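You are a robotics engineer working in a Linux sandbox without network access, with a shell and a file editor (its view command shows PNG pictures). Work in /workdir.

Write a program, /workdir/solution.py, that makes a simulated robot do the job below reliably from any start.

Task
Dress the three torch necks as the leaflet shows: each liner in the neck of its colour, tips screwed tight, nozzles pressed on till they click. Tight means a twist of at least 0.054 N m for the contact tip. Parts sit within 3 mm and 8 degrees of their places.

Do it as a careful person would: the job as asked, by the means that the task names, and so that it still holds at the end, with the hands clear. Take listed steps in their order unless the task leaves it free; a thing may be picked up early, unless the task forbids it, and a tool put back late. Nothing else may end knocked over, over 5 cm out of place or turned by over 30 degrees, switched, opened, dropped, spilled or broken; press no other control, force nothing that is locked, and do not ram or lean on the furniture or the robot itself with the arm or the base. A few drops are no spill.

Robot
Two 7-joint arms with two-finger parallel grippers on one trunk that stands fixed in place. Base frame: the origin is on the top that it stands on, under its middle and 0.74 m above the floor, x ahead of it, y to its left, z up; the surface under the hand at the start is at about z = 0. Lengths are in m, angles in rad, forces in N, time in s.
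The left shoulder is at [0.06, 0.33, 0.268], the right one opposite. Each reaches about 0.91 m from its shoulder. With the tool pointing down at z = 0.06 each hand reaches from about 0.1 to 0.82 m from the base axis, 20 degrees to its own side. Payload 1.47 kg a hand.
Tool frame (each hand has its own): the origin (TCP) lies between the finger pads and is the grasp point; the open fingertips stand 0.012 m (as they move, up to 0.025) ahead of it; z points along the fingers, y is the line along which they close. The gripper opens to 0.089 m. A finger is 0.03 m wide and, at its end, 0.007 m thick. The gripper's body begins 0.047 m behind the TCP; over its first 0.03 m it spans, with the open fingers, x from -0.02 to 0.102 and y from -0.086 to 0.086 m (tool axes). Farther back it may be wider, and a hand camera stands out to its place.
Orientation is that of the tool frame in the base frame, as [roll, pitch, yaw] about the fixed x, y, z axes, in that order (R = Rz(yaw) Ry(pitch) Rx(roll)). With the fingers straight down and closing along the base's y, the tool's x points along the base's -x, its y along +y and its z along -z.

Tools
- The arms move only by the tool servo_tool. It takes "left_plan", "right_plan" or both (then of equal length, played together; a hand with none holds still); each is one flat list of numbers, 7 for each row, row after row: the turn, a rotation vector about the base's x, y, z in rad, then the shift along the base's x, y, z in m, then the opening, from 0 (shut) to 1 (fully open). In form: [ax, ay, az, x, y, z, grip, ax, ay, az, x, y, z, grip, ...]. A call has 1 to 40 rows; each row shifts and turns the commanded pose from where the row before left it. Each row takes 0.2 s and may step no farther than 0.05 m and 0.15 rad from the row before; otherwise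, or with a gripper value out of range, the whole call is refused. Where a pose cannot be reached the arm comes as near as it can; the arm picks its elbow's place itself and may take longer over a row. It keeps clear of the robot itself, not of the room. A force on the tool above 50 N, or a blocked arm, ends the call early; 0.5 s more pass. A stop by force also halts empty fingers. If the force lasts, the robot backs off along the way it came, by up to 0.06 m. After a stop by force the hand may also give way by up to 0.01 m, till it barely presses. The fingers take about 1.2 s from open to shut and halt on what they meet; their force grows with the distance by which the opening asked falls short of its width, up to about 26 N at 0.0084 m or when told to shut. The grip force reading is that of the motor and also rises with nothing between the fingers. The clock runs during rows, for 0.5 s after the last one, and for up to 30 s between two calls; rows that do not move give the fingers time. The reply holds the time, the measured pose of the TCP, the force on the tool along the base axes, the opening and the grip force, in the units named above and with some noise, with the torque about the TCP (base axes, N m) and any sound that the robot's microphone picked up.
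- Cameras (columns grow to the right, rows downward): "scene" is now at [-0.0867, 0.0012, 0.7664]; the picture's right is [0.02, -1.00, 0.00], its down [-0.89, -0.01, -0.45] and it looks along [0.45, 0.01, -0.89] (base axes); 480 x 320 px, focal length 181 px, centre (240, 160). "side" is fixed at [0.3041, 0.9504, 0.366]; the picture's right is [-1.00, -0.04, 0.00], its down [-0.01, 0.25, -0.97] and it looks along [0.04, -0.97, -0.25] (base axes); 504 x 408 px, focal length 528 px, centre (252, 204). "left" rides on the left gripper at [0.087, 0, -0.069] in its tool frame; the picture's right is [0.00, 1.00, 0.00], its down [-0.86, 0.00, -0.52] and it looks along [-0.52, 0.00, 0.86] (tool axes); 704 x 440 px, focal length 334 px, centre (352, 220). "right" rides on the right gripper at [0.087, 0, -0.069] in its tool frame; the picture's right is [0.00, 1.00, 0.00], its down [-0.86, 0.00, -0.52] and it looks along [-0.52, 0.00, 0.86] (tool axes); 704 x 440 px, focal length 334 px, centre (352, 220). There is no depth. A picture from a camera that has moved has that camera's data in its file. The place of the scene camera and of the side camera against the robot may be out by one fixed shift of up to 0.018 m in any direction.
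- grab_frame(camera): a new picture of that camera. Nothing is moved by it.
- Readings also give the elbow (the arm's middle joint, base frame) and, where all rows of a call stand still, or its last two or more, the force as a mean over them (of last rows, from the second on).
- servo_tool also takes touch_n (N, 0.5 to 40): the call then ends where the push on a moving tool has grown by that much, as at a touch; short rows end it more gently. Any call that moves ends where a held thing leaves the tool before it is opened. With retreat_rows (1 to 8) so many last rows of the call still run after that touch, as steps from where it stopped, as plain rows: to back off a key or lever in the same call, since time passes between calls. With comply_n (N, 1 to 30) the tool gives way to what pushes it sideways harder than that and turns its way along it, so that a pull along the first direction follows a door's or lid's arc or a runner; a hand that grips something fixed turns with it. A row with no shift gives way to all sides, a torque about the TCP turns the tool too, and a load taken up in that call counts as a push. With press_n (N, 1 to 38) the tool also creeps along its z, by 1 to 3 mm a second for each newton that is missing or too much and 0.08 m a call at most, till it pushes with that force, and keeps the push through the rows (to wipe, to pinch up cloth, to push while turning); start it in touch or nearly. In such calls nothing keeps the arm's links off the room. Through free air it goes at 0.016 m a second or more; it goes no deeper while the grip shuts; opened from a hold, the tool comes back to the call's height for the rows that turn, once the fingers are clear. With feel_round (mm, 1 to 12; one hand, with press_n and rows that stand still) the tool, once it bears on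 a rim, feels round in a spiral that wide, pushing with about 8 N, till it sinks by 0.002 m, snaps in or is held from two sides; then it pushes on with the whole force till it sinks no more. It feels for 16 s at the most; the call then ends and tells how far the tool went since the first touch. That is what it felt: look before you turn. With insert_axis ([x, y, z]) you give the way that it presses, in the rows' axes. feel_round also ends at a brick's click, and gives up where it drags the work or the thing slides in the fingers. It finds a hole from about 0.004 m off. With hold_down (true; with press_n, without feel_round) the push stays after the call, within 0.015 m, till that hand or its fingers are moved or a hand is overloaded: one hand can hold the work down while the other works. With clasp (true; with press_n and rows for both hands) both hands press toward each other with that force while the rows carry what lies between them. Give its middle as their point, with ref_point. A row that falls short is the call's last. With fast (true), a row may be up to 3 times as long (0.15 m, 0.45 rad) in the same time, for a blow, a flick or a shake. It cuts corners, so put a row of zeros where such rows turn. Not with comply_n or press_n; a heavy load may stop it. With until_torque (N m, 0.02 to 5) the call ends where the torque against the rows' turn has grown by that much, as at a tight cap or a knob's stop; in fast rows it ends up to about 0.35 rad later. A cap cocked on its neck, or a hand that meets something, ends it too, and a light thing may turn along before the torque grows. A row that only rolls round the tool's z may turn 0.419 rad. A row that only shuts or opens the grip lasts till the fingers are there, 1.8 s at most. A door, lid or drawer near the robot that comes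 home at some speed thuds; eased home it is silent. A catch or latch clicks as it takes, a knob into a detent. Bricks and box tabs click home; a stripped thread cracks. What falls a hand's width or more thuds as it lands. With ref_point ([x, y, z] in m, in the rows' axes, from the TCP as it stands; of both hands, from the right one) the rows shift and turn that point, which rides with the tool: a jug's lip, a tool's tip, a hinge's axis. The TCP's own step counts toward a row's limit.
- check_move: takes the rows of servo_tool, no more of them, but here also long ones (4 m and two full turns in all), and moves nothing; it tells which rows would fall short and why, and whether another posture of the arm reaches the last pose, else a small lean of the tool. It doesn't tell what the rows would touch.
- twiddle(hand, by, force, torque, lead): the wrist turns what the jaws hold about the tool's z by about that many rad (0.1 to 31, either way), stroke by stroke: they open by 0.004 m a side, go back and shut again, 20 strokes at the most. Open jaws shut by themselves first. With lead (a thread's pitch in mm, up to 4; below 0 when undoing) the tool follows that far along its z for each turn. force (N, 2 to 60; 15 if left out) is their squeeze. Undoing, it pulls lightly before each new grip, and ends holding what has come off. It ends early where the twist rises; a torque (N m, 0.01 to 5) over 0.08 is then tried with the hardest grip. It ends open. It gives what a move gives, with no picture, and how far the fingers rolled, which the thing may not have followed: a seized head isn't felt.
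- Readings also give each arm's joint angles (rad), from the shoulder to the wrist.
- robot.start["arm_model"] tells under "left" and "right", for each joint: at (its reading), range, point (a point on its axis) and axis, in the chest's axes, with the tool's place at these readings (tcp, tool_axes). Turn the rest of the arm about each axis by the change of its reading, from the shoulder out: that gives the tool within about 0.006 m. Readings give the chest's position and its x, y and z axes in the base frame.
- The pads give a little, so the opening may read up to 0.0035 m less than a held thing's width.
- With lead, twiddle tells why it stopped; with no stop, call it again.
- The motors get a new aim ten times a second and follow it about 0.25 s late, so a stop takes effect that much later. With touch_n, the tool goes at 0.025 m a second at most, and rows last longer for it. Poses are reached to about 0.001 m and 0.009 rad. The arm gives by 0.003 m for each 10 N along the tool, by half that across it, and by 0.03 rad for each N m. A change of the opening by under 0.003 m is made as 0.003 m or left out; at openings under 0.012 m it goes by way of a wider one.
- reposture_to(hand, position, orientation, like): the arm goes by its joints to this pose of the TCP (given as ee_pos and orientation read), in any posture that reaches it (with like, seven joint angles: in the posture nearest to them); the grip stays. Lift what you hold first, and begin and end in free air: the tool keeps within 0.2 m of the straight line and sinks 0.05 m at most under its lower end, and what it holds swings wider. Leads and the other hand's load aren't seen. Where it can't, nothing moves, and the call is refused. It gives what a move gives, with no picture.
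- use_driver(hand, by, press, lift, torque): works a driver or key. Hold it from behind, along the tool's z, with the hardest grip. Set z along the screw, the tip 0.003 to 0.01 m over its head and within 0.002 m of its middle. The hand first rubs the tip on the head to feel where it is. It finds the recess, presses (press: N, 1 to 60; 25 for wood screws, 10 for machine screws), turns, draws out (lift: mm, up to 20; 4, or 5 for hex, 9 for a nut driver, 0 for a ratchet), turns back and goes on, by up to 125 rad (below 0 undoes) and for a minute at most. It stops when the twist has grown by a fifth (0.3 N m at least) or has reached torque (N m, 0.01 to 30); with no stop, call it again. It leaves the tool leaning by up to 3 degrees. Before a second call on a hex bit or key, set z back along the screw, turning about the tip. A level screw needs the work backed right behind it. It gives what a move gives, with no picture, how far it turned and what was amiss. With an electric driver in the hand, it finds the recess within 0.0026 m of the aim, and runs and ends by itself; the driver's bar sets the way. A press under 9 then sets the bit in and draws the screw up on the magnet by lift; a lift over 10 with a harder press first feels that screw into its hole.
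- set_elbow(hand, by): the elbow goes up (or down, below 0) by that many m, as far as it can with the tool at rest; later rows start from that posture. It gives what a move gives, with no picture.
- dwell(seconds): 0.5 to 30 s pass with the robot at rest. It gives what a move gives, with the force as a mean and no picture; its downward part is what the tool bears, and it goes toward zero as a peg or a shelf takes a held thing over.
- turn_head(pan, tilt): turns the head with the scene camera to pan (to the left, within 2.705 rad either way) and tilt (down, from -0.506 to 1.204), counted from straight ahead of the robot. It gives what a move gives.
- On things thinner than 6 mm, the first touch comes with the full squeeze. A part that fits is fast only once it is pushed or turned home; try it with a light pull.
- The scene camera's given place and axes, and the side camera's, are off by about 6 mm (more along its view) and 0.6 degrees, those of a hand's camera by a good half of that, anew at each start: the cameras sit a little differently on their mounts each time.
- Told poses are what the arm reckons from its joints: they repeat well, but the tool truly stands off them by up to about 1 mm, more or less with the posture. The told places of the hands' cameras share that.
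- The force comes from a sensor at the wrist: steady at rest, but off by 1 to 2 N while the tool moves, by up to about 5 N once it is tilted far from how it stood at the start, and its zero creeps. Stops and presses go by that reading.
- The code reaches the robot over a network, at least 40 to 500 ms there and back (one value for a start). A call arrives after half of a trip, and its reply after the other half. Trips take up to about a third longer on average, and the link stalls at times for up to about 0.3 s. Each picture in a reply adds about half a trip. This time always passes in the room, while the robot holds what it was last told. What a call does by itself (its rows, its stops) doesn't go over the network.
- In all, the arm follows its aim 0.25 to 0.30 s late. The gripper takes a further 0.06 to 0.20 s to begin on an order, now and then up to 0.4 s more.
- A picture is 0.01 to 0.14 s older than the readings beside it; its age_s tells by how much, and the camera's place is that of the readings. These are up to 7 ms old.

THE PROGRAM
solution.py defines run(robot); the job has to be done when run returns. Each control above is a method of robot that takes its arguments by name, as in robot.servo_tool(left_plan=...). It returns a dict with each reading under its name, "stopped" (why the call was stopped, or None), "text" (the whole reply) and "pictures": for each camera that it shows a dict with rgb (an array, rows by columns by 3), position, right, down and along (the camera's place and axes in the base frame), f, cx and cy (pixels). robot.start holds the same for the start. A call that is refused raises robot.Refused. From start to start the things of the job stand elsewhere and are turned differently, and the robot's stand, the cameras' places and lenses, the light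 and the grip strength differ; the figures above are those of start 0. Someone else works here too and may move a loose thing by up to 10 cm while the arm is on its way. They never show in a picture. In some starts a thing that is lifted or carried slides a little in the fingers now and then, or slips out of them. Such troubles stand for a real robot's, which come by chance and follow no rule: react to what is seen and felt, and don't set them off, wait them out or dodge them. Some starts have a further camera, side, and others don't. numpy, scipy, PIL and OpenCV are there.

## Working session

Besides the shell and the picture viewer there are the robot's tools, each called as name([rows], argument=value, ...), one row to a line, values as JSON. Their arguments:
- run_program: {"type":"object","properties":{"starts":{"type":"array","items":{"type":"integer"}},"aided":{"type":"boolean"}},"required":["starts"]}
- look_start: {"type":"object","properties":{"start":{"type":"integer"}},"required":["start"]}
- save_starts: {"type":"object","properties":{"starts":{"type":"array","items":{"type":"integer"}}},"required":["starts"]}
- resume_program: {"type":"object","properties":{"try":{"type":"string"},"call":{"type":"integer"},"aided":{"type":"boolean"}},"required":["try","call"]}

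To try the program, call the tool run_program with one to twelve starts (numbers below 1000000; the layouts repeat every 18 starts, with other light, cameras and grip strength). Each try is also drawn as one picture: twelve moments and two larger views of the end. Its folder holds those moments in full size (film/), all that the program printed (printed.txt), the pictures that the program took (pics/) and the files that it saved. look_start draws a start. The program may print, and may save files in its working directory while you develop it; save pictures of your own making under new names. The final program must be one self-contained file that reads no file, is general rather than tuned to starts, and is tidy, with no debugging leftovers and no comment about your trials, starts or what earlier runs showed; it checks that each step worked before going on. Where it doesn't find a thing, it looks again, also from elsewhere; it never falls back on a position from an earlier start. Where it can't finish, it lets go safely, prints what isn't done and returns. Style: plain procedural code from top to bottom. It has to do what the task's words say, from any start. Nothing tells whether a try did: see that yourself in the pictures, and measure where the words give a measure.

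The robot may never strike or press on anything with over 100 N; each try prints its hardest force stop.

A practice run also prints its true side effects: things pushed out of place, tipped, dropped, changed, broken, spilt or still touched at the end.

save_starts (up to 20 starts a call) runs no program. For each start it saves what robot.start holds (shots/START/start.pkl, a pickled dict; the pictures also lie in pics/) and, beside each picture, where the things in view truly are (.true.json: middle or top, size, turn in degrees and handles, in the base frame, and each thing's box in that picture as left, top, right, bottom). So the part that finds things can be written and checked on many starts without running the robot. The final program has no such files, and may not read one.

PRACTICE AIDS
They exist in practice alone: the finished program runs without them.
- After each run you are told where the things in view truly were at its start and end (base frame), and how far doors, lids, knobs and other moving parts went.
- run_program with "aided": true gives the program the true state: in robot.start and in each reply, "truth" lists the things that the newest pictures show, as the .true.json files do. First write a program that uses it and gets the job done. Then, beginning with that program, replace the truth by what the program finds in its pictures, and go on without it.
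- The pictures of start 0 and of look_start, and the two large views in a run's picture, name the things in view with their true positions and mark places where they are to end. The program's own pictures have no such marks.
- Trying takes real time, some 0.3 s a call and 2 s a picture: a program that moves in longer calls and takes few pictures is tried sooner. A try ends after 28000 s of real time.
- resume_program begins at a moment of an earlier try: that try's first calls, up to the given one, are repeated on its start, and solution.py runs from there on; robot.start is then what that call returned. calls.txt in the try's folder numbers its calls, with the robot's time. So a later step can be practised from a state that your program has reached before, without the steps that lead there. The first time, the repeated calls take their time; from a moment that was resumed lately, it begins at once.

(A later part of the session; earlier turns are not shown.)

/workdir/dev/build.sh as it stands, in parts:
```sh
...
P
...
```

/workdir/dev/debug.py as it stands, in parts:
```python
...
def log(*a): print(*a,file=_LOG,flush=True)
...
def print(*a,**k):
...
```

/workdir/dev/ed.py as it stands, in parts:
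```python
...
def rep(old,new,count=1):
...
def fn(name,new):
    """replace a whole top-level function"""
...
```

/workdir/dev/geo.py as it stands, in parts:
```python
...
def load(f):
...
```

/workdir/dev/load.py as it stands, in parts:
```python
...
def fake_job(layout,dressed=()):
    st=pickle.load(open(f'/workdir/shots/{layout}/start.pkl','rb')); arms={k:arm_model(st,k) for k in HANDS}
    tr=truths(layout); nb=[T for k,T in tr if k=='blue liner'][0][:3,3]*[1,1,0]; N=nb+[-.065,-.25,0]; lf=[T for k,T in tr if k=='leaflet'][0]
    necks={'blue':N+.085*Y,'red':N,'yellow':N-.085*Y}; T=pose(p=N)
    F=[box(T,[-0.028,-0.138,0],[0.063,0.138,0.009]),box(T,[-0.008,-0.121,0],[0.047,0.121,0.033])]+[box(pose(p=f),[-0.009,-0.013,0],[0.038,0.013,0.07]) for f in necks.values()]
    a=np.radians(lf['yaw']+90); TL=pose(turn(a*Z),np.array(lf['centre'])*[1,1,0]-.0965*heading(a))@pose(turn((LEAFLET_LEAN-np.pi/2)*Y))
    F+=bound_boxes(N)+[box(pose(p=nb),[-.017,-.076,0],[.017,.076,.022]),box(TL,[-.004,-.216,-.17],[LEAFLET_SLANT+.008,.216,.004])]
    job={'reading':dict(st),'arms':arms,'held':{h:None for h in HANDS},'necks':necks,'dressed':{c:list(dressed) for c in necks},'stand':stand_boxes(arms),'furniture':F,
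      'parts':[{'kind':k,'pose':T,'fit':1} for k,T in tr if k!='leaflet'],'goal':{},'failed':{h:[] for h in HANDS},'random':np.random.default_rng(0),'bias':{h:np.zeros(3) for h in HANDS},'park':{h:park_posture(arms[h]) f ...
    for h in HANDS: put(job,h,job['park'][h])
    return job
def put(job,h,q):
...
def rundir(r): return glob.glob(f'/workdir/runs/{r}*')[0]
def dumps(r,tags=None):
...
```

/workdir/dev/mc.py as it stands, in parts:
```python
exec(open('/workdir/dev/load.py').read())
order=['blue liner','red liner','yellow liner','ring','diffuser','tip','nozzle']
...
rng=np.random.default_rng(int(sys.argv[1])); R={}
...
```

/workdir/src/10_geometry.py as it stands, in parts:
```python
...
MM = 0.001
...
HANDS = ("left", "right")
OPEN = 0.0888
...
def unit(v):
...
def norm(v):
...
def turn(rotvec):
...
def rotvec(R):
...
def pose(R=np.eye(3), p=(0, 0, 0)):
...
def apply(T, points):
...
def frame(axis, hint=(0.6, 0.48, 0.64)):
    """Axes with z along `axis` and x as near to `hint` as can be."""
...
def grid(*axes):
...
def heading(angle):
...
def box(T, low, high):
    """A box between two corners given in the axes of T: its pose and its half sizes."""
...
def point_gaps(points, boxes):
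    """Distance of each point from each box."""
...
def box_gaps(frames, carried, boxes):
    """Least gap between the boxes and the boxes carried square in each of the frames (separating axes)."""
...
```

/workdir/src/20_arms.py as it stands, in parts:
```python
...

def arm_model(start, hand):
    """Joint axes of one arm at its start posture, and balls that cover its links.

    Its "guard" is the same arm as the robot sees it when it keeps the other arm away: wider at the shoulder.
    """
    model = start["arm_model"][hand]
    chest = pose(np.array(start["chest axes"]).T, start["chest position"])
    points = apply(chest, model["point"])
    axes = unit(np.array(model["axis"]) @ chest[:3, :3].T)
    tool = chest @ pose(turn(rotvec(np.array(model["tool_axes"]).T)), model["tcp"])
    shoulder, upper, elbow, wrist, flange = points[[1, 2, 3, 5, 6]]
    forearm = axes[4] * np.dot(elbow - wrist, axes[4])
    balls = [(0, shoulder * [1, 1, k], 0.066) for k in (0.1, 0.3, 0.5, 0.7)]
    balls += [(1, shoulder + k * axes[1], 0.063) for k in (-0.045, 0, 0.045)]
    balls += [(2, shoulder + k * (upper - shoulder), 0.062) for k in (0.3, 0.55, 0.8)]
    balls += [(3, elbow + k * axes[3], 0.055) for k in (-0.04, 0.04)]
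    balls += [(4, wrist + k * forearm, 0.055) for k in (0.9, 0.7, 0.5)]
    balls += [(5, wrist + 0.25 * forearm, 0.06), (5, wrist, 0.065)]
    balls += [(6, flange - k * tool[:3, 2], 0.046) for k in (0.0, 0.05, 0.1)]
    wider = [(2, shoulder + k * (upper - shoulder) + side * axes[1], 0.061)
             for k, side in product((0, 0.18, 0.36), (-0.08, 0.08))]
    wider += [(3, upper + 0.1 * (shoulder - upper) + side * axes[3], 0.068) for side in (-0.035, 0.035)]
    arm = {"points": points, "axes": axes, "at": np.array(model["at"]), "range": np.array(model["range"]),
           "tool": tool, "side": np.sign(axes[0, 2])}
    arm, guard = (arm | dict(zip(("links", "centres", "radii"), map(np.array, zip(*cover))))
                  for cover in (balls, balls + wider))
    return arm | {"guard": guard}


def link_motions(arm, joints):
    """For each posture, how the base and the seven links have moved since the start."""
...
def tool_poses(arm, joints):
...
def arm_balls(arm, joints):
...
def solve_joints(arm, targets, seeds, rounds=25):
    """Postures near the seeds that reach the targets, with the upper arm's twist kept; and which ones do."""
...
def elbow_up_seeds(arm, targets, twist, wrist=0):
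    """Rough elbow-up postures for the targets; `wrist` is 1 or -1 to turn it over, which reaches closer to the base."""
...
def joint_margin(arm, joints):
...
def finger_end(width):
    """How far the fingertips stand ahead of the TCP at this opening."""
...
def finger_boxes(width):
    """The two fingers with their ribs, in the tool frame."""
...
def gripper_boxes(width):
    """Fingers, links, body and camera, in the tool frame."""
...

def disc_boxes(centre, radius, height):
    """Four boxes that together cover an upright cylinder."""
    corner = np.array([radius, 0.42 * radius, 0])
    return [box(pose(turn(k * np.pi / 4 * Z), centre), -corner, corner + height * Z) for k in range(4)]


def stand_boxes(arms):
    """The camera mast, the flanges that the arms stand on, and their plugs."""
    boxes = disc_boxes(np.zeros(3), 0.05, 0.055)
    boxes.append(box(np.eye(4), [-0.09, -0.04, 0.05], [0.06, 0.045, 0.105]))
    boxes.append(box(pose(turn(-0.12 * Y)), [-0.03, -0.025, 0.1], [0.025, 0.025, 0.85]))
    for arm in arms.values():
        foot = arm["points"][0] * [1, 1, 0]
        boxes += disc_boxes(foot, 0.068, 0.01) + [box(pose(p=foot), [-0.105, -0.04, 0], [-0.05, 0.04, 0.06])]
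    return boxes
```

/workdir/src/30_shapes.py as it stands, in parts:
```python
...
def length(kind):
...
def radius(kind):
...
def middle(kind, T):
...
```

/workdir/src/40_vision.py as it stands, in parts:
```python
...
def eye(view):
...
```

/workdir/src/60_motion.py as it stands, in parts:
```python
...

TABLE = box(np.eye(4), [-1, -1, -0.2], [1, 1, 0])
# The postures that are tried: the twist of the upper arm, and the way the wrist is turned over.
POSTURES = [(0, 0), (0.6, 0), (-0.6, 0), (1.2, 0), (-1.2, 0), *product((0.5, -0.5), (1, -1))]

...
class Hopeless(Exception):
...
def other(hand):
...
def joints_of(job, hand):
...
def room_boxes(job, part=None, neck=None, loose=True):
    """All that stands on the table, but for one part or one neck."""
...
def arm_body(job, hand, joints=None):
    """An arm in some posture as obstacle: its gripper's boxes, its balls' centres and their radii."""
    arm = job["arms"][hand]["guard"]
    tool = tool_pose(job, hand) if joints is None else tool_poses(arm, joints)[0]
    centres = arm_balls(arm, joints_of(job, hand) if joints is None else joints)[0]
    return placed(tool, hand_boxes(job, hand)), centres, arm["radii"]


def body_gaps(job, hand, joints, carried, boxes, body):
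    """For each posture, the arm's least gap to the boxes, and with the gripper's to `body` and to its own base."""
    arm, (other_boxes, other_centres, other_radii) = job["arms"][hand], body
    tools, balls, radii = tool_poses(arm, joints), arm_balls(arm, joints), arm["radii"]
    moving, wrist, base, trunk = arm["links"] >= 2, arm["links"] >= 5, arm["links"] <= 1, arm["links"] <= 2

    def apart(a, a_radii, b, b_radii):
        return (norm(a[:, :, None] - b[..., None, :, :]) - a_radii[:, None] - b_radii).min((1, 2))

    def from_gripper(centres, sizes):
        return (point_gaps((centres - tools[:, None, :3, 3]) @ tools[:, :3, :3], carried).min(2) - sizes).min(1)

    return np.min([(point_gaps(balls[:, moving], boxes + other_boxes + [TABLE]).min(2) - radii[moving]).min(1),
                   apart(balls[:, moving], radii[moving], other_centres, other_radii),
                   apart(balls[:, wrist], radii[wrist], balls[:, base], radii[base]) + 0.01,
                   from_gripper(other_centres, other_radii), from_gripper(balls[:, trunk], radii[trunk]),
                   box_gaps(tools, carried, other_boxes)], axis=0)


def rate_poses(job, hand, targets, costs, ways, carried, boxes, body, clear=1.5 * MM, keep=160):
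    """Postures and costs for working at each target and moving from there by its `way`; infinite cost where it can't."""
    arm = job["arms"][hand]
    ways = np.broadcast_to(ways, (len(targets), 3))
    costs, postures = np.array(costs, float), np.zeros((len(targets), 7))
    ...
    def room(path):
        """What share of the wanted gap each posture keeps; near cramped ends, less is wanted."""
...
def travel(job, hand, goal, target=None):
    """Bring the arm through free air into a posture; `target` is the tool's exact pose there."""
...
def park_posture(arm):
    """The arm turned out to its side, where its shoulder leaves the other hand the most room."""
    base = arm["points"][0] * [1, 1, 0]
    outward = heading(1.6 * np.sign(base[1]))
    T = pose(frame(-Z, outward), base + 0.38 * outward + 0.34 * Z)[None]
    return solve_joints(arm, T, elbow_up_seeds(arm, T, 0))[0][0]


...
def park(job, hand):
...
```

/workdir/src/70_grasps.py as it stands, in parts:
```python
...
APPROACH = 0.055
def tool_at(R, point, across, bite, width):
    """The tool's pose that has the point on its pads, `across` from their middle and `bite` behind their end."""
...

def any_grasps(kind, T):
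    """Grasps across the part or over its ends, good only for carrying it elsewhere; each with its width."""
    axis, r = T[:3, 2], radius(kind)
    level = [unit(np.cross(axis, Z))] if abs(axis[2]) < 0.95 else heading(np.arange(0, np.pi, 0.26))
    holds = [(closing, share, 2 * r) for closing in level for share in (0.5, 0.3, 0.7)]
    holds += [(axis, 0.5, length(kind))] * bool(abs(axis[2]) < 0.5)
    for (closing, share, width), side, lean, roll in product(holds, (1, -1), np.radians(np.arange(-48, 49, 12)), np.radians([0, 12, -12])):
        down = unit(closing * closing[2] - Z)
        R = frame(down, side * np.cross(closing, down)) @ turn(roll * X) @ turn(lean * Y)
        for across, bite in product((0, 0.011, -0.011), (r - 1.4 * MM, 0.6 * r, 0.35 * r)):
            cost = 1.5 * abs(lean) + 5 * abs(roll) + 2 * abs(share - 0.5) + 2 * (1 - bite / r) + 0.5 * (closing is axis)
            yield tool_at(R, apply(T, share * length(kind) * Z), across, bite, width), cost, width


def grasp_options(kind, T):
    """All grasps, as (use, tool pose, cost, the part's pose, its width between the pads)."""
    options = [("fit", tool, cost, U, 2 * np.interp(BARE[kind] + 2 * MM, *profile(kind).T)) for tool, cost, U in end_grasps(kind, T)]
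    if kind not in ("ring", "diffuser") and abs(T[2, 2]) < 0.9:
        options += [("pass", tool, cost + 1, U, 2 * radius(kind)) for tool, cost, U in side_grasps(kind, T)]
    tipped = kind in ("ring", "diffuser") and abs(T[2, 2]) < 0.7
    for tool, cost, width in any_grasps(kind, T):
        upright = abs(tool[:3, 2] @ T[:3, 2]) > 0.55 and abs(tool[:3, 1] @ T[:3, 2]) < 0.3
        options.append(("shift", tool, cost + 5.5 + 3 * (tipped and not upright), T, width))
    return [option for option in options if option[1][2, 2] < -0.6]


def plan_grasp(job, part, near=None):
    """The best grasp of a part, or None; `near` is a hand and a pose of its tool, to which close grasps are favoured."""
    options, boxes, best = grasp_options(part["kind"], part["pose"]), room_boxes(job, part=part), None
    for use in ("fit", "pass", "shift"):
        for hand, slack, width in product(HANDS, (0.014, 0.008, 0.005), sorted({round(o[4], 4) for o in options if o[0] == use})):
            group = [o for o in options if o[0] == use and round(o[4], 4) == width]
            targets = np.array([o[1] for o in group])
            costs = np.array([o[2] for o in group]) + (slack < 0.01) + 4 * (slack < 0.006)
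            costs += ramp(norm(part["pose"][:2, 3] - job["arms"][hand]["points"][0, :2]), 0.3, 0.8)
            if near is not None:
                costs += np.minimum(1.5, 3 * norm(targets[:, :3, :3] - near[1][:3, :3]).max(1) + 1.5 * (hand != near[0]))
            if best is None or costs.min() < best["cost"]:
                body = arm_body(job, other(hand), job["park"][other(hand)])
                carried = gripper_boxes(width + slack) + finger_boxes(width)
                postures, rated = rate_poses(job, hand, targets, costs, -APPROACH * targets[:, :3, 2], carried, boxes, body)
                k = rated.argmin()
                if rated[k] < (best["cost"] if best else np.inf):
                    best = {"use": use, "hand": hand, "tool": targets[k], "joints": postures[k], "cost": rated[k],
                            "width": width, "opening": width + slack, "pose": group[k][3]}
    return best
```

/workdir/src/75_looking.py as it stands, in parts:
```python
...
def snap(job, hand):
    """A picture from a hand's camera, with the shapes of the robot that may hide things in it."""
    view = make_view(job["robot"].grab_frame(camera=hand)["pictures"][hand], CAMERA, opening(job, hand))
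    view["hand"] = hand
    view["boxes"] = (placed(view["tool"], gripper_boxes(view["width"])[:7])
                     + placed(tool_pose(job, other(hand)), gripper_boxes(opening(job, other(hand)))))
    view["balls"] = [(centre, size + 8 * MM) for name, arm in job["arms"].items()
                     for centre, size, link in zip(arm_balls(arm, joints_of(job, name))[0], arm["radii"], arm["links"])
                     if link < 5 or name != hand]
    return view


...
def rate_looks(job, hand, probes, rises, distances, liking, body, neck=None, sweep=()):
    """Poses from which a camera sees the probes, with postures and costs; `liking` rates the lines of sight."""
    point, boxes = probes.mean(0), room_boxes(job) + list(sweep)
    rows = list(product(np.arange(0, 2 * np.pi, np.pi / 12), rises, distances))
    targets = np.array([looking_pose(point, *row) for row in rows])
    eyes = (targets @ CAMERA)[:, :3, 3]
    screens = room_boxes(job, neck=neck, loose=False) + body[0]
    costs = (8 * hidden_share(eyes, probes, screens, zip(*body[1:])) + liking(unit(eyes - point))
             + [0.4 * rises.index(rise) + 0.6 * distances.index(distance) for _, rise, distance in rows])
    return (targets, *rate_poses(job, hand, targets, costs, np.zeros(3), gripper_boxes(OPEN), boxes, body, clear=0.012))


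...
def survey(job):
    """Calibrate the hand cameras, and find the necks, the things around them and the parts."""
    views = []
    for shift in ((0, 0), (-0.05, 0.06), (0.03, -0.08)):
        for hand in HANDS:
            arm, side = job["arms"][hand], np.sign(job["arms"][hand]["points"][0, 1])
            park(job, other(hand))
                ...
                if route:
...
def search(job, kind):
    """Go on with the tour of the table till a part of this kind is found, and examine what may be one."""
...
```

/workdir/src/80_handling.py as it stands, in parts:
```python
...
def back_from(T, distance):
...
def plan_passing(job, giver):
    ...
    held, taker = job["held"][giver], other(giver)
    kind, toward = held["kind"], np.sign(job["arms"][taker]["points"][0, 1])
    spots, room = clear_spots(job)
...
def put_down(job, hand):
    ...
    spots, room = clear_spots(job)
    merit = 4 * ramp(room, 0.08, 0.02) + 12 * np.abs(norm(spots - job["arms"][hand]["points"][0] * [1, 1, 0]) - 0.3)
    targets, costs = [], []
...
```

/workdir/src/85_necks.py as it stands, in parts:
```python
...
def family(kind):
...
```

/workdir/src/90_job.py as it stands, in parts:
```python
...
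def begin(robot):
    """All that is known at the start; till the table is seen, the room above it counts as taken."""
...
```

```bash
cd /workdir; cat > /tmp/e.py <<'E'
exec(open('/workdir/dev/ed.py').read())
fn('arm_model','''
def arm_model(start, hand):
    """Joint axes of one arm at its start posture, and balls that cover its links.

    The robot keeps its hands farther from an arm's shoulder and foot than their shapes ask: the balls that aren't
    "real", and those of the "post", stand for that.
    """
    model = start["arm_model"][hand]
    chest = pose(np.array(start["chest axes"]).T, start["chest position"])
    points = apply(chest, model["point"])
    axes = unit(np.array(model["axis"]) @ chest[:3, :3].T)
    tool = chest @ pose(turn(rotvec(np.array(model["tool_axes"]).T)), model["tcp"])
    shoulder, upper, elbow, wrist, flange = points[[1, 2, 3, 5, 6]]
    foot, forearm = shoulder * [1, 1, 0], axes[4] * np.dot(elbow - wrist, axes[4])
    balls = [(0, foot + [-0.006, 0, z], 0.058) for z in np.linspace(0.02, 0.195, 6)]
    balls += [(1, shoulder + k * axes[1], 0.063) for k in (-0.045, 0, 0.045)]
    balls += [(2, shoulder + k * (upper - shoulder), 0.062) for k in (0.3, 0.55, 0.8)]
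    balls += [(3, elbow + k * axes[3], 0.055) for k in (-0.04, 0.04)]
    balls += [(4, wrist + k * forearm, 0.055) for k in (0.9, 0.7, 0.5)]
    balls += [(5, wrist + 0.25 * forearm, 0.06), (5, wrist, 0.065)]
    balls += [(6, flange - k * tool[:3, 2], 0.046) for k in (0.0, 0.05, 0.1)]
    wider = [(2, shoulder + k * (upper - shoulder) + side * axes[1], 0.061)
             for k, side in product((0, 0.18, 0.36), (-0.08, 0.08))]
    wider += [(3, upper + 0.1 * (shoulder - upper) + side * axes[3], 0.068) for side in (-0.035, 0.035)]
    links, centres, radii = map(np.array, zip(*balls, *wider))
    return {"points": points, "axes": axes, "at": np.array(model["at"]), "range": np.array(model["range"]),
            "tool": tool, "side": np.sign(axes[0, 2]), "foot": foot,
            "links": links, "centres": centres, "radii": radii, "real": np.arange(len(links)) < len(balls),
            "post": foot + grid([0.012, -0.026], [0], [0.056, 0.09, 0.125, 0.16]).reshape(-1, 3)}
''')
fn('stand_boxes','''
def stand_boxes(arms):
    """The camera mast, the flanges that the arms stand on, and their plugs."""
    boxes = disc_boxes(np.zeros(3), 0.05, 0.055)
    boxes.append(box(np.eye(4), [-0.09, -0.04, 0.05], [0.06, 0.045, 0.105]))
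    boxes.append(box(pose(turn(-0.12 * Y)), [-0.03, -0.025, 0.1], [0.025, 0.025, 0.85]))
    for arm in arms.values():
        boxes += disc_boxes(arm["foot"], 0.063, 0.009, 6)
        boxes.append(box(pose(p=arm["foot"]), [-0.105, -0.04, 0], [-0.04, 0.04, 0.05]))
    return boxes
''')
fn('disc_boxes','''
def disc_boxes(centre, radius, height, count=4):
    """Boxes that together cover an upright cylinder."""
    corner = np.array([radius, np.tan(np.pi / 2 / count) * radius, 0])
    return [box(pose(turn(k * np.pi / count * Z), centre), -corner, corner + height * Z) for k in range(count)]
''')
rep('''    arm = job["arms"][hand]["guard"]
    tool = tool_pose''','''    arm = job["arms"][hand]
    tool = tool_pose''')
fn('body_gaps','''
def body_gaps(job, hand, joints, carried, boxes, body):
    """For each posture, the arm's least gap to the boxes, and with the gripper's to `body` and to the arms' feet."""
    arm, (other_boxes, other_centres, other_radii) = job["arms"][hand], body
    tools, balls, radii, links = tool_poses(arm, joints), arm_balls(arm, joints), arm["radii"], arm["links"]
    moving, trunk = arm["real"] & (links >= 2), arm["real"] & (links <= 2)
    posts = np.vstack([job["arms"][name]["post"] for name in HANDS])

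    def apart(own, centres, sizes):
        return (norm(balls[:, own, None] - centres[..., None, :, :]) - radii[own, None] - sizes).min((1, 2))

    def from_boxes(own, others):
        return (point_gaps(balls[:, own], others).min(2) - radii[own]).min(1)

    def from_gripper(gripper, centres, sizes):
        return (point_gaps((centres - tools[:, None, :3, 3]) @ tools[:, :3, :3], gripper).min(2) - sizes).min(1)

    return np.min([from_boxes(moving, boxes + [TABLE]), from_boxes(links >= 2, other_boxes),
                   apart(links >= 2, other_centres, other_radii),
                   apart(links >= 5, balls[:, links <= 1], radii[links <= 1]) + 0.004,
                   from_gripper(carried, other_centres, other_radii), from_gripper(carried, balls[:, trunk], radii[trunk]),
                   from_gripper(OPEN_GRIPPER[:11], posts, 0.068), box_gaps(tools, carried, other_boxes)], axis=0)
''')
rep('''TABLE = box(np.eye(4), [-1, -1, -0.2], [1, 1, 0])
''','''TABLE = box(np.eye(4), [-1, -1, -0.2], [1, 1, 0])
OPEN_GRIPPER = gripper_boxes(OPEN)
''')
rep('np.zeros(3), gripper_boxes(OPEN), boxes, body','np.zeros(3), OPEN_GRIPPER, boxes, body')
rep('''                     for centre, size, link in zip(arm_balls(arm, joints_of(job, name))[0], arm["radii"], arm["links"])
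                     if link < 5 or name != hand]''','''                     for centre, size, link, real
                     in zip(arm_balls(arm, joints_of(job, name))[0], arm["radii"], arm["links"], arm["real"])
                     if real and (link < 5 or name != hand)]''')
rep('''    base = arm["points"][0] * [1, 1, 0]
    outward = heading(1.6 * np.sign(base[1]))
    T = pose(frame(-Z, outward), base + 0.38''','''    outward = heading(1.6 * np.sign(arm["foot"][1]))
    T = pose(frame(-Z, outward), arm["foot"] + 0.38''')
rep('norm(part["pose"][:2, 3] - job["arms"][hand]["points"][0, :2])','norm(part["pose"][:3, 3] - job["arms"][hand]["foot"])')
rep('np.sign(job["arms"][hand]["points"][0, 1])','np.sign(job["arms"][hand]["foot"][1])')
rep('np.sign(job["arms"][taker]["points"][0, 1])','np.sign(job["arms"][taker]["foot"][1])')
rep('job["arms"][hand]["points"][0] * [1, 1, 0]','job["arms"][hand]["foot"]')
E
python3 /tmp/e.py; python3 - <<'E'
s=open('/workdir/dev/load.py').read()
s=s.replace("""    F=[box(T,[-0.028,-0.138,0],[0.063,0.138,0.009]),box(T,[-0.008,-0.121,0],[0.047,0.121,0.033])]+""","""    F=[box(T,[-0.025,-0.137,0],[0.061,0.137,0.006]),box(T,[-0.007,-0.12,0],[0.046,0.12,0.032])]+[box(T @ pose(p=[x, y, 0]), [-0.007, -0.007, 0], [0.007, 0.007, 0.011]) for x, y in product((-0.014, 0.05), (-0.126, 0.126))]+""")
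s+='''
def renew(job,r):
    """give a dumped job the present arm model"""
    lay=int(rundir(r).split('start')[-1])%18; old=job['arms']
    for h in HANDS:
        a=old[h]; st={'arm_model':{h:{'point':a['points'],'axis':a['axes'],'tool_axes':a['tool'][:3,:3].T,'tcp':a['tool'][:3,3],'at':a['at'],'range':a['range']}},'chest axes':np.eye(3),'chest position':np.zeros(3)}
        old[h]=arm_model(st,h)
    job['stand']=stand_boxes(old); return job
'''
open('/workdir/dev/load.py','w').write(s)
E
cat > dev/t.py <<'E'
exec(open('/workdir/dev/load.py').read())
job=fake_job(8)
O=[]
for f in glob.glob('runs/021*/guard.pkl'): O+=pickle.load(open(f,'rb'))
R={}
for hand,base,B,P,b,k,q,why,qo in O:
    if k<3: continue
    arm=job['arms'][hand]; q2,ok=solve_joints(arm,P[None],[q]); put(job,other(hand),qo)
    g=body_gaps(job,hand,q2,gripper_boxes(.04),[box(np.eye(4),[5,5,5],[6,6,6])],arm_body(job,other(hand)))[0]
    R.setdefault(why[-10:],[]).append(round(g*1e3))
for k,v in R.items(): print(k,sorted(v))
E
OMP_NUM_THREADS=1 python3 dev/t.py; cat dev/mc.py
```

```text
bot's body [-26, -26, -25, -24, -22, -21, -21, -20, -20, -20, -19, -18, -16, -15, -15, -14, -14, -14, -13, -12, -12, -11, -11, -11, -11, -11, -10, -10, -9, -9, -8, -8, -8, -8, -8, -8, -8, -7, -7, -7, -6, -3, -3, -2, -2, -2, -2, -1, 0, 0, 0, 0, 0, 0, 0, 0, 0, 0, 0, 1, 1, 1, 1, 1, 1, 1, 1, 1, 1, 1, 1, 1, 1, 2, 2, 2, 2, 3, 3, 3, 3, 3, 4, 4, 4, 4, 5, 5, 5, 6]
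 [-86, -86, -83, -80, -78, -77, -77, -76, -73, -73, -71, -70, -69, -69, -69, -67, -67, -66, -65, -65, -65, -64, -64, -63, -63, -62, -60, -60, -60, -60, -59, -58, -58, -57, -57, -57, -57, -57, -56, -54, -54, -52, -52, -52, -52, -51, -50, -49, -49, -48, -48, -47, -47, -46, -45, -45, -45, -44, -43, -43, -43, -42, -42, -41, -41, -41, -41, -41, -41, -40, -40, -40, -39, -38, -38, -36, -35, -35, -33, -32, -32, -30, -30, -29, -28, -28, -28, -26, -25, -18, -17]
 other arm [-22, -9, -9, -8, -5, 4]
 shoulder) [-41, -36, -33, -2, -2]
exec(open('/workdir/dev/load.py').read())
order=['blue liner','red liner','yellow liner','ring','diffuser','tip','nozzle']
class Done(Exception): pass
def follow_route(job,hand,route,target=None): put(job,hand,route[-1])
def set_grip(job,hand,w): job['reading'][hand+'_grip_width']=min(w,OPEN)
def move(job,hand,target,*a,**k): job['put']=target; raise Done
rng=np.random.default_rng(int(sys.argv[1])); R={}
for it in range(int(sys.argv[2])):
    L=rng.integers(18); kind=order[rng.choice(7,p=[.07,.07,.06,.2,.2,.2,.2])]
    job=fake_job(L,[k for k in order[:1]+order[3:] if order.index(k)<order.index(kind)]); N=job['necks']['red']
    job['parts']=[q for q in job['parts'] if order.index(q['kind'])>order.index(kind)]
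    T0=pose(p=N); true=[box(T0,[-.023,-.135,0],[.059,.135,.006]),box(T0,[-.006,-.119,0],[.045,.119,.032]),box(T0,[.049,.175,0],[.081,.325,.022])]
    solid=true+job['stand']+job['furniture'][2:8]+job['furniture'][-1:]+[part_box(q['kind'],q['pose']) for q in job['parts']]
    while True:
        zone=rng.choice(['block','fixture','any'],p=[.6,.3,.1] if 'liner' in kind else [.05,.35,.6])
        p={'block':N+[.065,.25,0]+rng.normal(size=3)*[.035,.06,0],'fixture':N+[.02,0,0]+rng.normal(size=3)*[.06,.1,0],'any':N+rng.uniform(-1,1,3)*[.25,.45,0]}[zone]
        up=kind in('ring','diffuser') and rng.random()<.6
        a=Z if up else heading(rng.uniform(0,6.3)); floor=max([0]+[b[0][2,3]+b[1][2] for b in true if point_gaps(p+.001*Z,[b])[0]<0])
        T=as_pose(kind,np.r_[p+(floor+(length(kind)/2 if up else radius(kind)))*Z,a])
        pts=apply(T,np.array([[radius(kind)*np.cos(t),radius(kind)*np.sin(t),h] for t in np.arange(0,6.2,.5) for h in np.linspace(0,length(kind),6)]))
        if point_gaps(pts,solid).min()>-.0003 and min(norm(p[:2]-[.06,s*.33]) for s in(1,-1))>.085: break
    part={'kind':kind,'pose':T,'fit':1}; job['parts'].append(part); t=time.time()
    g=plan_grasp(job,part); res=g and g['use']
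    try:
        if g:
            h=g['hand']; set_grip(job,h,g['opening']); res='hover'; travel(job,h,g['joints']); set_grip(job,h,g['width'])
            U=inverse(g['tool'])@g['pose']; ax=unit(U[:3,2]*([1,0,1] if abs(U[1,2])<.7 else [0,1,0])); U=pose(frame(ax),middle(kind,U)*[1,0,1]-ax*length(kind)/2)
            job['held'][h]={'kind':kind,'pose':U,'width':g['width'],'use':g['use']}; forget(job,part); res='carry '+g['use']
            if g['use']=='pass': plan_passing(job,h)
            if g['use']=='shift': put_down(job,h)
            res=g['use']
    except Done:
        rise=abs((job['put']@U)[2,2]); res='shift' if kind not in('ring','diffuser') or rise>.72 else 'shift-lying'
    except Trouble as e: res='FAIL '+res
    R[(family(kind),res)]=R.get((family(kind),res),0)+1
    if res is None or 'FAIL' in res: print(L,kind,res,'rel',((p-N)[:2]*1000).round(),'abs',(p[:2]*1000).round(),'floor',round(floor,3),'axis',a.round(1),'gap',round(point_gaps(pts,[b for b in solid if b[0][2,3]+b[1][2]>floor+.001]).min()*1000),flush=True)
print(sorted(R.items(),key=str))
```

```bash
cd /workdir; cat > dev/t.py <<'E'
exec(open('/workdir/dev/load.py').read())
from collections import Counter
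for f in glob.glob('runs/021*/guard.pkl'):
    O=pickle.load(open(f,'rb'))
    print(f,' '.join(f"{o[0][0]}{o[1][0]}{o[4]:.1f}:{o[5]}" for o in O[::2]))
E
OMP_NUM_THREADS=1 python3 dev/t.py; grep -h check_move runs/021_start8/calls.txt | head -3 | cut -c1-300
```

```text
runs/021_start16/guard.pkl rr1.9:23 rr0.2:26 rr-1.0:17 rr-1.0:24 rr0.7:9 rr-0.4:34 rr1.4:17 rr0.0:16 lr-0.2:21 lr2.0:8 lr-0.1:17 lr0.3:25 lr0.2:19 lr1.4:21 lr0.4:21 lr1.5:21 ll-2.0:18 ll0.7:19 ll-1.6:22 ll1.0:24 ll1.1:34 ll-2.5:26 ll-1.4:18 ll-0.3:24 rl-1.8:20 rl-0.6:21 rl-1.1:30 rl-1.1:26 rl0.2:29 rl-1.6:21 rl-1.8:18 rl-2.0:14
runs/021_start9/guard.pkl rr1.5:19 rr2.4:14 rr-0.0:15 rr1.6:22 rr1.2:16 rr2.4:14 rr-0.5:10 rr1.0:16 lr0.7:22 lr1.2:14 lr0.4:24 lr1.4:10 lr1.2:23 lr2.3:21 lr0.9:25 lr0.3:7 ll-0.5:26 ll-1.6:17 ll-0.7:41 ll0.5:21 ll0.7:27 ll-0.4:26 ll-0.3:36 ll-1.7:13 rl-0.2:21 rl-1.8:30 rl-1.6:22 rl-1.2:27 rl-1.9:20 rl-0.8:18 rl-0.4:19 rl-0.9:20
runs/021_start8/guard.pkl rr-0.5:21 rr-0.6:14 rr0.5:25 rr0.1:19 rr0.6:8 rr1.5:21 rr-1.0:18 rr0.2:38 lr1.3:29 lr1.0:24 lr0.2:33 lr1.0:24 lr2.3:17 lr1.3:18 lr1.2:27 lr0.9:16 ll0.6:33 ll-1.0:21 ll-0.8:22 ll0.5:22 ll-1.0:25 ll-1.6:19 ll0.6:22 ll-0.9:8 rl-0.8:26 rl-0.5:20 rl0.1:15 rl0.5:24 rl-0.8:17 rl-1.4:18 rl-0.5:29 rl-0.7:20
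33 68.6 s check_move
34 68.9 s check_move
36 71.2 s check_move
```

```bash
cd /workdir; cat > dev/t.py <<'E'
exec(open('/workdir/dev/load.py').read())
O=pickle.load(open('runs/021_start8/guard.pkl','rb'))
for o in O[:8]: print(o[0],o[1],o[5],o[7],o[3][:3,3].round(3))
E
OMP_NUM_THREADS=1 python3 dev/t.py; sed -n 30,42p runs/021_start8/calls.txt; sed -n 30,42p runs/020_start4/calls.txt
```

```text
right right 21 the arm would meet the robot's body [ 0.168 -0.394  0.025]
right right 41  [ 0.122 -0.366  0.047]
right right 14 the arm would meet the robot's body [ 0.172 -0.405  0.031]
right right 41  [ 0.111 -0.366  0.053]
right right 25 the arm would meet the robot's body [ 0.157 -0.275  0.027]
right right 41  [ 0.119 -0.295  0.049]
right right 19 the arm would meet the robot's body [ 0.188 -0.309  0.021]
right right 41  [ 0.128 -0.312  0.043]
30 55.3 s servo_tool
31 55.7 s grab_frame
32 68.2 s reposture_to
33 68.6 s check_move
34 68.9 s check_move
35 70.8 s reposture_to
36 71.2 s check_move
37 71.5 s check_move
38 74.8 s reposture_to
39 77.9 s reposture_to
40 78.2 s check_move
41 78.5 s check_move
42 80.0 s reposture_to
30 57.5 s servo_tool
31 57.8 s grab_frame
32 67.7 s reposture_to
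33 68.0 s check_move
34 68.4 s check_move
35 68.7 s check_move
36 70.5 s reposture_to
37 70.8 s check_move
38 71.2 s check_move
39 71.5 s check_move
40 73.2 s reposture_to
41 73.6 s check_move
42 73.9 s check_move
```

```bash
cd /workdir; cat > solution.py <<'E'
import numpy as np
def run(robot):
    p=np.array(robot.start['right_ee_pos']); u=np.array([np.cos(-.5),np.sin(-.5),0])
    for dz in (-0.082,-0.06,-0.06,-0.082,-0.04):
        rows=[0,0,0,0,0,dz,.45]+[0,0,0,*map(float,-0.0027*u),.45]*39
        print(dz,robot.check_move(right_plan=rows)['text'][:420].replace('\n',' | '))
E
```

```text
(no output)
```

resume_program(try="021_start8", call=32, aided=true)

```text
start 8: the program ran to its end; ended at 70 s after 5 calls; force stops 0; side effects: none; picture: runs/022_start8/film.png
truly, at the start (base frame, m): blue wire liner middle [0.405, 0.2, 0.029], turned -90.0 degrees; insulator ring middle [0.449, 0.082, 0.006], turned 118.0 degrees; gas diffuser middle [0.262, -0.127, 0.007], turned -179.0 degrees; red wire liner middle [0.405, 0.15, 0.029], turned -90.0 degrees; insulator ring middle [0.223, -0.09, 0.006], turned 11.0 degrees; gas diffuser middle [0.26, 0.289, 0.007], turned -36.0 degrees; yellow wire liner middle [0.405, 0.25, 0.029], turned -90.0 degrees; insulator ring middle [0.323, 0.258, 0.006], turned -80.0 degrees; gas diffuser middle [0.553, 0.333, 0.007], turned -10.0 degrees; contact tip middle [0.341, -0.236, 0.006], turned 55.0 degrees; plated nozzle middle [0.458, -0.089, 0.013], turned 84.0 degrees; contact tip middle [0.297, -0.41, 0.006], turned -28.0 degrees; plated nozzle middle [0.43, -0.311, 0.013], turned 85.0 degrees; contact tip middle [0.265, -0.022, 0.006], turned 178.0 degrees; plated nozzle middle [0.172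, -0.287, 0.013], turned -32.0 degrees; leaflet middle [0.621, -0.052, 0.133], turned -82.0 degrees
truly, at the end (base frame, m): blue wire liner middle [0.405, 0.2, 0.029], turned -90.0 degrees; insulator ring middle [0.449, 0.082, 0.006], turned 118.0 degrees; gas diffuser middle [0.262, -0.127, 0.007], turned -179.0 degrees; red wire liner middle [0.405, 0.15, 0.029], turned -90.0 degrees; insulator ring middle [0.223, -0.09, 0.006], turned 11.0 degrees; gas diffuser middle [0.26, 0.289, 0.007], turned -36.0 degrees; yellow wire liner middle [0.405, 0.25, 0.029], turned -90.0 degrees; insulator ring middle [0.323, 0.258, 0.006], turned -80.0 degrees; gas diffuser middle [0.553, 0.333, 0.007], turned -10.0 degrees; contact tip middle [0.341, -0.236, 0.006], turned 55.0 degrees; plated nozzle middle [0.458, -0.089, 0.013], turned 84.0 degrees; contact tip middle [0.297, -0.41, 0.006], turned -28.0 degrees; plated nozzle middle [0.43, -0.311, 0.013], turned 85.0 degrees; contact tip middle [0.265, -0.022, 0.006], turned 178.0 degrees; plated nozzle middle [0.172, -0.287, 0.013], turned -32.0 degrees
-0.082 right hand would fall short: row 16, 17, 18, 19, 20, 21, 22, 23, 24, 25, 26, 27, 28, 29, 30, 31, 32, 33, 34, 35, 36, 37, 38, 39, 40 (row 16: the arm would meet the robot's body; short by 0.004 m and 0.0 rad; no clear posture reaches the last pose from here)
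-0.06 right hand would fall short: row 16, 17, 18, 19, 20, 21, 22, 23, 24, 25, 26, 27, 28, 29, 30, 31, 32, 33, 34, 35, 36, 37, 38, 39, 40 (row 16: the arm would meet the robot's body; short by 0.004 m and 0.0 rad; no clear posture reaches the last pose from here)
-0.06 right hand would fall short: row 16, 17, 18, 19, 20, 21, 22, 23, 24, 25, 26, 27, 28, 29, 30, 31, 32, 33, 34, 35, 36, 37, 38, 39, 40 (row 16: the arm would meet the robot's body; short by 0.004 m and 0.0 rad; no clear posture reaches the last pose from here)
-0.082 right hand would fall short: row 16, 17, 18, 19, 20, 21, 22, 23, 24, 25, 26, 27, 28, 29, 30, 31, 32, 33, 34, 35, 36, 37, 38, 39, 40 (row 16: the arm would meet the robot's body; short by 0.004 m and 0.0 rad; no clear posture reaches the last pose from here)
-0.04 every row is in reach
```

```bash
cd /workdir; cat > /tmp/e.py <<'E'
exec(open('/workdir/dev/ed.py').read())
rep('posts, 0.068)','posts, 0.07)')
fn('any_grasps','''
def any_grasps(kind, T):
    """Grasps across the part or over its ends, good only for carrying it elsewhere; each with its width."""
    axis, r = T[:3, 2], radius(kind)
    if abs(axis[2]) > 0.95:
        holds = [(closing, 0.55, 2 * r) for closing in heading(np.arange(0, np.pi, 0.26))]
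    else:
        holds = [(unit(np.cross(axis, Z)), share, 2 * r) for share in (0.5, 0.3, 0.7, 0.15, 0.85)[:5 if length(kind) > 0.03 else 1]]
        holds += [(axis, 0.5, length(kind))] * bool(abs(axis[2]) < 0.5)
    leans, rolls = np.radians([0, 9, 18, 27, 36, 46, 57]), np.radians([0, 12, -12])
    for (closing, share, width), side, lean, roll in product(holds, (1, -1), [*leans, *-leans[1:]], rolls):
        down = unit(closing * closing[2] - Z)
        R = frame(down, side * np.cross(closing, down)) @ turn(roll * X) @ turn(lean * Y)
        for across, bite in product((0, 0.011, -0.011), (r - 1.4 * MM, 0.6 * r, 0.35 * r)):
            cost = 1.5 * abs(lean) + 5 * abs(roll) + 16 * (share - 0.5) ** 2 + 2 * (1 - bite / r) + 0.5 * (closing is axis)
            yield tool_at(R, apply(T, share * length(kind) * Z), across, bite, width), cost, width
''')
rep('option[1][2, 2] < -0.6]','option[1][2, 2] < (-0.5 if option[0] == "shift" else -0.6)]')
E
python3 /tmp/e.py; python3 - <<'E'
s=open('/workdir/dev/mc.py').read()
s=s.replace("zone=rng.choice(['block','fixture','any'],p=[.6,.3,.1] if 'liner' in kind else [.05,.35,.6])","zone=rng.choice(['block','fixture','any','base','leaflet'],p=[.5,.3,.1,.05,.05] if 'liner' in kind else [.05,.35,.3,.15,.15]) if zone is None else zone")
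s=s.replace("    while True:\n","    zone=None\n    while True:\n")
s=s.replace("'any':N+","'base':np.array([.06,rng.choice([-.33,.33]),0])+rng.uniform(.06,.11)*heading(rng.uniform(-2.2,2.2)),'leaflet':apply(job['furniture'][-1][0],[-.157,rng.uniform(-.25,.25),.083])*[1,1,0]-rng.uniform(0,.04)*X,'any':N+")
s=s.replace(" and min(norm(p[:2]-[.06,s*.33]) for s in(1,-1))>.085","")
s=s.replace("job['furniture'][2:8]","job['furniture'][2:9]")
s=s.replace("R[(family(kind),res)]=R.get((family(kind),res),0)+1","R[(str(zone),res)]=R.get((str(zone),res),0)+1")
s=s.replace("print(L,kind,res,","print(L,kind,zone,res,")
open('/workdir/dev/mc.py','w').write(s)
E
cat > dev/t.py <<'E'
exec(open('/workdir/dev/load.py').read())
for r in ('019_start27','019_start47'):
    job=renew(dumps(r,('update',))[-1][2][0],r); job['failed']={h:[] for h in HANDS}
    for p in job['parts']:
        if p['fit']>.4 and p['kind'] in('tip','nozzle'):
            t=time.time(); g=plan_grasp(job,p); print(p['kind'],middle(p['kind'],p['pose']).round(3),g and (g['use'],g['hand'],g['cost'],g['tool'][:3,2].round(2),g['tool'][:3,0].round(2),g['width']),time.time()-t)
E
export OMP_NUM_THREADS=1; python3 dev/t.py; (timeout 500 python3 dev/mc.py 1 130 > /tmp/m1 &  timeout 500 python3 dev/mc.py 2 130 > /tmp/m2; wait); cat /tmp/m1 /tmp/m2 | cut -c1-600
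```

```text
nozzle [ 0.223 -0.014  0.013] ('pass', 'right', np.float64(1.9542998253245434), array([ 0.,  0., -1.]), array([0.06, 1.  , 0.  ]), np.float64(0.0256)) 0.5340631008148193
nozzle [ 0.38  -0.495  0.013] ('pass', 'right', np.float64(1.8768708319557703), array([ 0.,  0., -1.]), array([0.97, 0.26, 0.  ]), np.float64(0.0256)) 1.24495530128479
nozzle [ 0.304 -0.316  0.013] ('pass', 'left', np.float64(3.2964288510190416), array([-0.12,  0.08, -0.99]), array([-0.82,  0.55,  0.14]), np.float64(0.0256)) 1.2097201347351074
tip [0.125 0.267 0.007] None 19.97929358482361
nozzle [ 0.023 -0.246  0.013] None 27.56826877593994
17 diffuser fixture None rel [17. 51.] abs [357. -99.] floor 0.032 axis [0. 0. 1.] gap 11
1 tip fixture None rel [ 6. 51.] abs [246. -49.] floor 0.032 axis [0.7 0.8 0. ] gap 3
3 ring fixture None rel [ 74. 105.] abs [414.  55.] floor 0 axis [0. 0. 1.] gap 3
15 ring base None rel [-242.  546.] abs [ 98. 396.] floor 0 axis [ 0.7 -0.7  0. ] gap 2
11 nozzle leaflet None rel [101. 237.] abs [391. 137.] floor 0 axis [ 0.2 -1.   0. ] gap 1
14 ring base None rel [-261.  448.] abs [ 29. 398.] floor 0 axis [-0.3  1.   0. ] gap 2
16 tip base None rel [-322.  205.] abs [ 18. 255.] floor 0 axis [ 0.2 -1.   0. ] gap 5
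13 ring fixture None rel [21. 26.] abs [311. -24.] floor 0.032 axis [0. 0. 1.] gap 2
0 blue liner any None rel [154. 155.] abs [494. 205.] floor 0 axis [0.2 1.  0. ] gap 2
15 red liner fixture None rel [-18.  19.] abs [ 322. -131.] floor 0.006 axis [-0.2 -1.   0. ] gap 5
15 ring base None rel [-191. -155.] abs [ 149. -305.] floor 0 axis [-0.4 -0.9  0. ] gap 16
10 red liner base None rel [-231.  336.] abs [109. 386.] floor 0 axis [ 0.9 -0.4  0. ] gap 6
5 diffuser base None rel [-203.  365.] abs [137. 315.] floor 0 axis [-0.9 -0.4  0. ] gap 4
14 red liner base None rel [-227.  295.] abs [ 63. 245.] floor 0 axis [ 0.6 -0.8  0. ] gap 2
0 red liner fixture None rel [-1. 64.] abs [339. 114.] floor 0.032 axis [-0.7  0.7  0. ] gap 1
0 nozzle base None rel [-188. -389.] abs [ 152. -339.] floor 0 axis [ 0.5 -0.9  0. ] gap 6
11 diffuser base None rel [-240.  515.] abs [ 50. 415.] floor 0 axis [-0.5  0.9  0. ] gap 11
2 red liner base None rel [-141. -431.] abs [  99. -431.] floor 0 axis [ 0.7 -0.8  0. ] gap 19
6 yellow liner any None rel [37. 55.] abs [327. -45.] floor 0.032 axis [0.3 1.  0. ] gap 2
```

```bash
cd /workdir; cat > dev/why.py <<'E'
def why(job,part,use='shift',slack=.008):
    boxes=room_boxes(job,part=part); O=[o for o in grasp_options(part['kind'],part['pose']) if o[0]==use]
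    for width in sorted({round(o[4],4) for o in O}):
        G=[o for o in O if round(o[4],4)==width]; T=np.array([o[1] for o in G]); carried=gripper_boxes(width+slack)+finger_boxes(width)
        tab=box_gaps(T,carried[:12],[TABLE]); room=np.min([box_gaps(np.array([back_from(t,s*APPROACH) for t in T]),carried,boxes) for s in(0,.3,.6,1)],axis=0)
        def fg(gr,c,r): return (point_gaps((c-T[:,None,:3,3])@T[:,:3,:3],gr).min(2)-r).min(1)
        post=fg(OPEN_GRIPPER[:11],np.vstack([job['arms'][h]['post'] for h in HANDS]),.07)
        a=job['arms']; foot=fg(carried,np.vstack([a[h]['centres'][a[h]['links']==0] for h in HANDS]),.058)
        m=tab>.0007; m2=m&(room>.0015); m3=m2&(post>.004); m4=m3&(foot>.004)
        print('width',width,len(T),'table',m.sum(),'room',m2.sum(),'post',m3.sum(),'foot',m4.sum(),'best post',post[m2].max(initial=-1).round(4),'best room',room[m].max().round(4))
        for hand in HANDS:
            if not m4.sum(): break
            arm=a[hand]; body=arm_body(job,other(hand),job['park'][other(hand)]); res=[]
            for twist,wrist in POSTURES:
                q,ok=solve_joints(arm,T[m4],elbow_up_seeds(arm,T[m4],twist,wrist),16)
                F=np.array([back_from(t,APPROACH) for t in T[m4]]); q2,ok2=solve_joints(arm,F,q,5); ok&=ok2
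                gap=np.minimum(*(body_gaps(job,hand,x,carried,boxes,body) for x in(q,q2))); mar=np.minimum(*(joint_margin(arm,x) for x in(q,q2)))
                res.append('%d/%d/%d(%.0f,%.2f)'%(ok.sum(),(ok&(mar>.08)).sum(),(ok&(mar>.08)&(gap>.004)).sum(),gap[ok&(mar>.08)].max(initial=-1)*1e3,mar[ok&(gap>.004)].max(initial=-9)))
            print('  ',hand,' '.join(res))
        if m4.sum(): print('   z',np.unique(T[m4][:,:3,2].round(2),axis=0)[:8].tolist())
E
cat > dev/t.py <<'E'
exec(open('/workdir/dev/load.py').read()); exec(open('/workdir/dev/why.py').read())
for r,k in (('019_start27','tip'),('019_start47','nozzle')):
    job=renew(dumps(r,('update',))[-1][2][0],r); job['failed']={h:[] for h in HANDS}
    for p in job['parts']:
        if p['fit']>.4 and p['kind']==k: print(k,p['pose'][:3,2].round(2),middle(k,p['pose']).round(3)); why(job,p)
print(job['arms']['left']['range'])
E
OMP_NUM_THREADS=1 python3 dev/t.py
```

```text
tip [0.45 0.89 0.  ] [0.125 0.267 0.007]
width 0.0132 3510 table 270 room 270 post 0 foot 0 best post -0.0194 best room 0.0117
width 0.0372 702 table 78 room 52 post 0 foot 0 best post 0.0029 best room 0.0169
nozzle [-0.92  0.4   0.  ] [ 0.023 -0.246  0.013]
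width 0.0256 3510 table 900 room 379 post 0 foot 0 best post -0.0062 best room 0.024
width 0.054 702 table 134 room 45 post 0 foot 0 best post -0.0027 best room 0.0068
[[-3.05433  3.05433]
 [-2.02458  2.05949]
 [-3.05433  3.05433]
 [-0.05236  3.15905]
 [-3.05433  3.05433]
 [-1.65806  3.10669]
 [-3.05433  3.05433]]
```

```bash
cd /workdir; cat > dev/x5.py <<'E'

# ---- map the guard round the arms' bases
import re as _re
def _run(robot):
    job=begin(robot); survey(job); out=[]; R_=np.random.default_rng()
    for hand,base in (('right','right'),('left','right'),('left','left'),('right','left')):
        B=job['arms'][base]['foot']
        park(job,other(hand)); done=0
        for _ in range(150):
            b0=-np.sign(B[1])*R_.uniform(-1.6,2.4); u=heading(b0); tilt=0.6
            z=-np.cos(tilt)*Z-np.sin(tilt)*u; R=frame(z,u+Z*0.01)@turn(R_.choice([0,0,3.14,1.57,-1.57])*Z)
            T=pose(R,B+0.165*u+0.09*Z)[None]; R0=R
            try:
                q,c=rate_poses(job,hand,T,[0.],np.zeros(3),OPEN_GRIPPER,room_boxes(job),arm_body(job,other(hand)),clear=.01)
                if not np.isfinite(c[0]) or c[0]>4.5: continue
                travel(job,hand,q[0],T[0])
            except Trouble as e: log('@@',e); continue
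            for _ in range(16):
                b=b0+R_.uniform(-.4,.4); u=heading(b); R=turn(R_.normal(size=3)*.25)@R0@turn(R_.uniform(-.7,.7)*Z); z=R[:,2]
                p0=B+0.16*u+R_.uniform(.002,.02)*Z-z*finger_end(0.04)
                rows=[*map(float,rotvec(R@R0.T)),*map(float,p0-T[0,:3,3]),.45]+[0,0,0,*map(float,-0.0029*u),.45]*39
                if norm(rows[3:6])<.055: continue
                t=robot._r.check_move(**{hand+'_plan':rows})['text']
                m=_re.search(r'fall short: rows? (\d+)',t); k=int(m.group(1)) if m else 41
                s=_re.search(r'short by ([0-9.]+) m',t); s=float(s.group(1)) if s else 0
                P=pose(R,p0-u*(0.0029*(k-1)-s))
                out.append((hand,base,B,P,b,k,q[0],(_re.findall(r'row \d+: ([^;]*)',t) or [''])[0],joints_of(job,other(hand)),s))
            done+=1
            if done==5: break
    _pk.dump(out,open('guard.pkl','wb'))
E
dev/build.sh debug "" "" dev/x5.py
```

```text
(no output)
```

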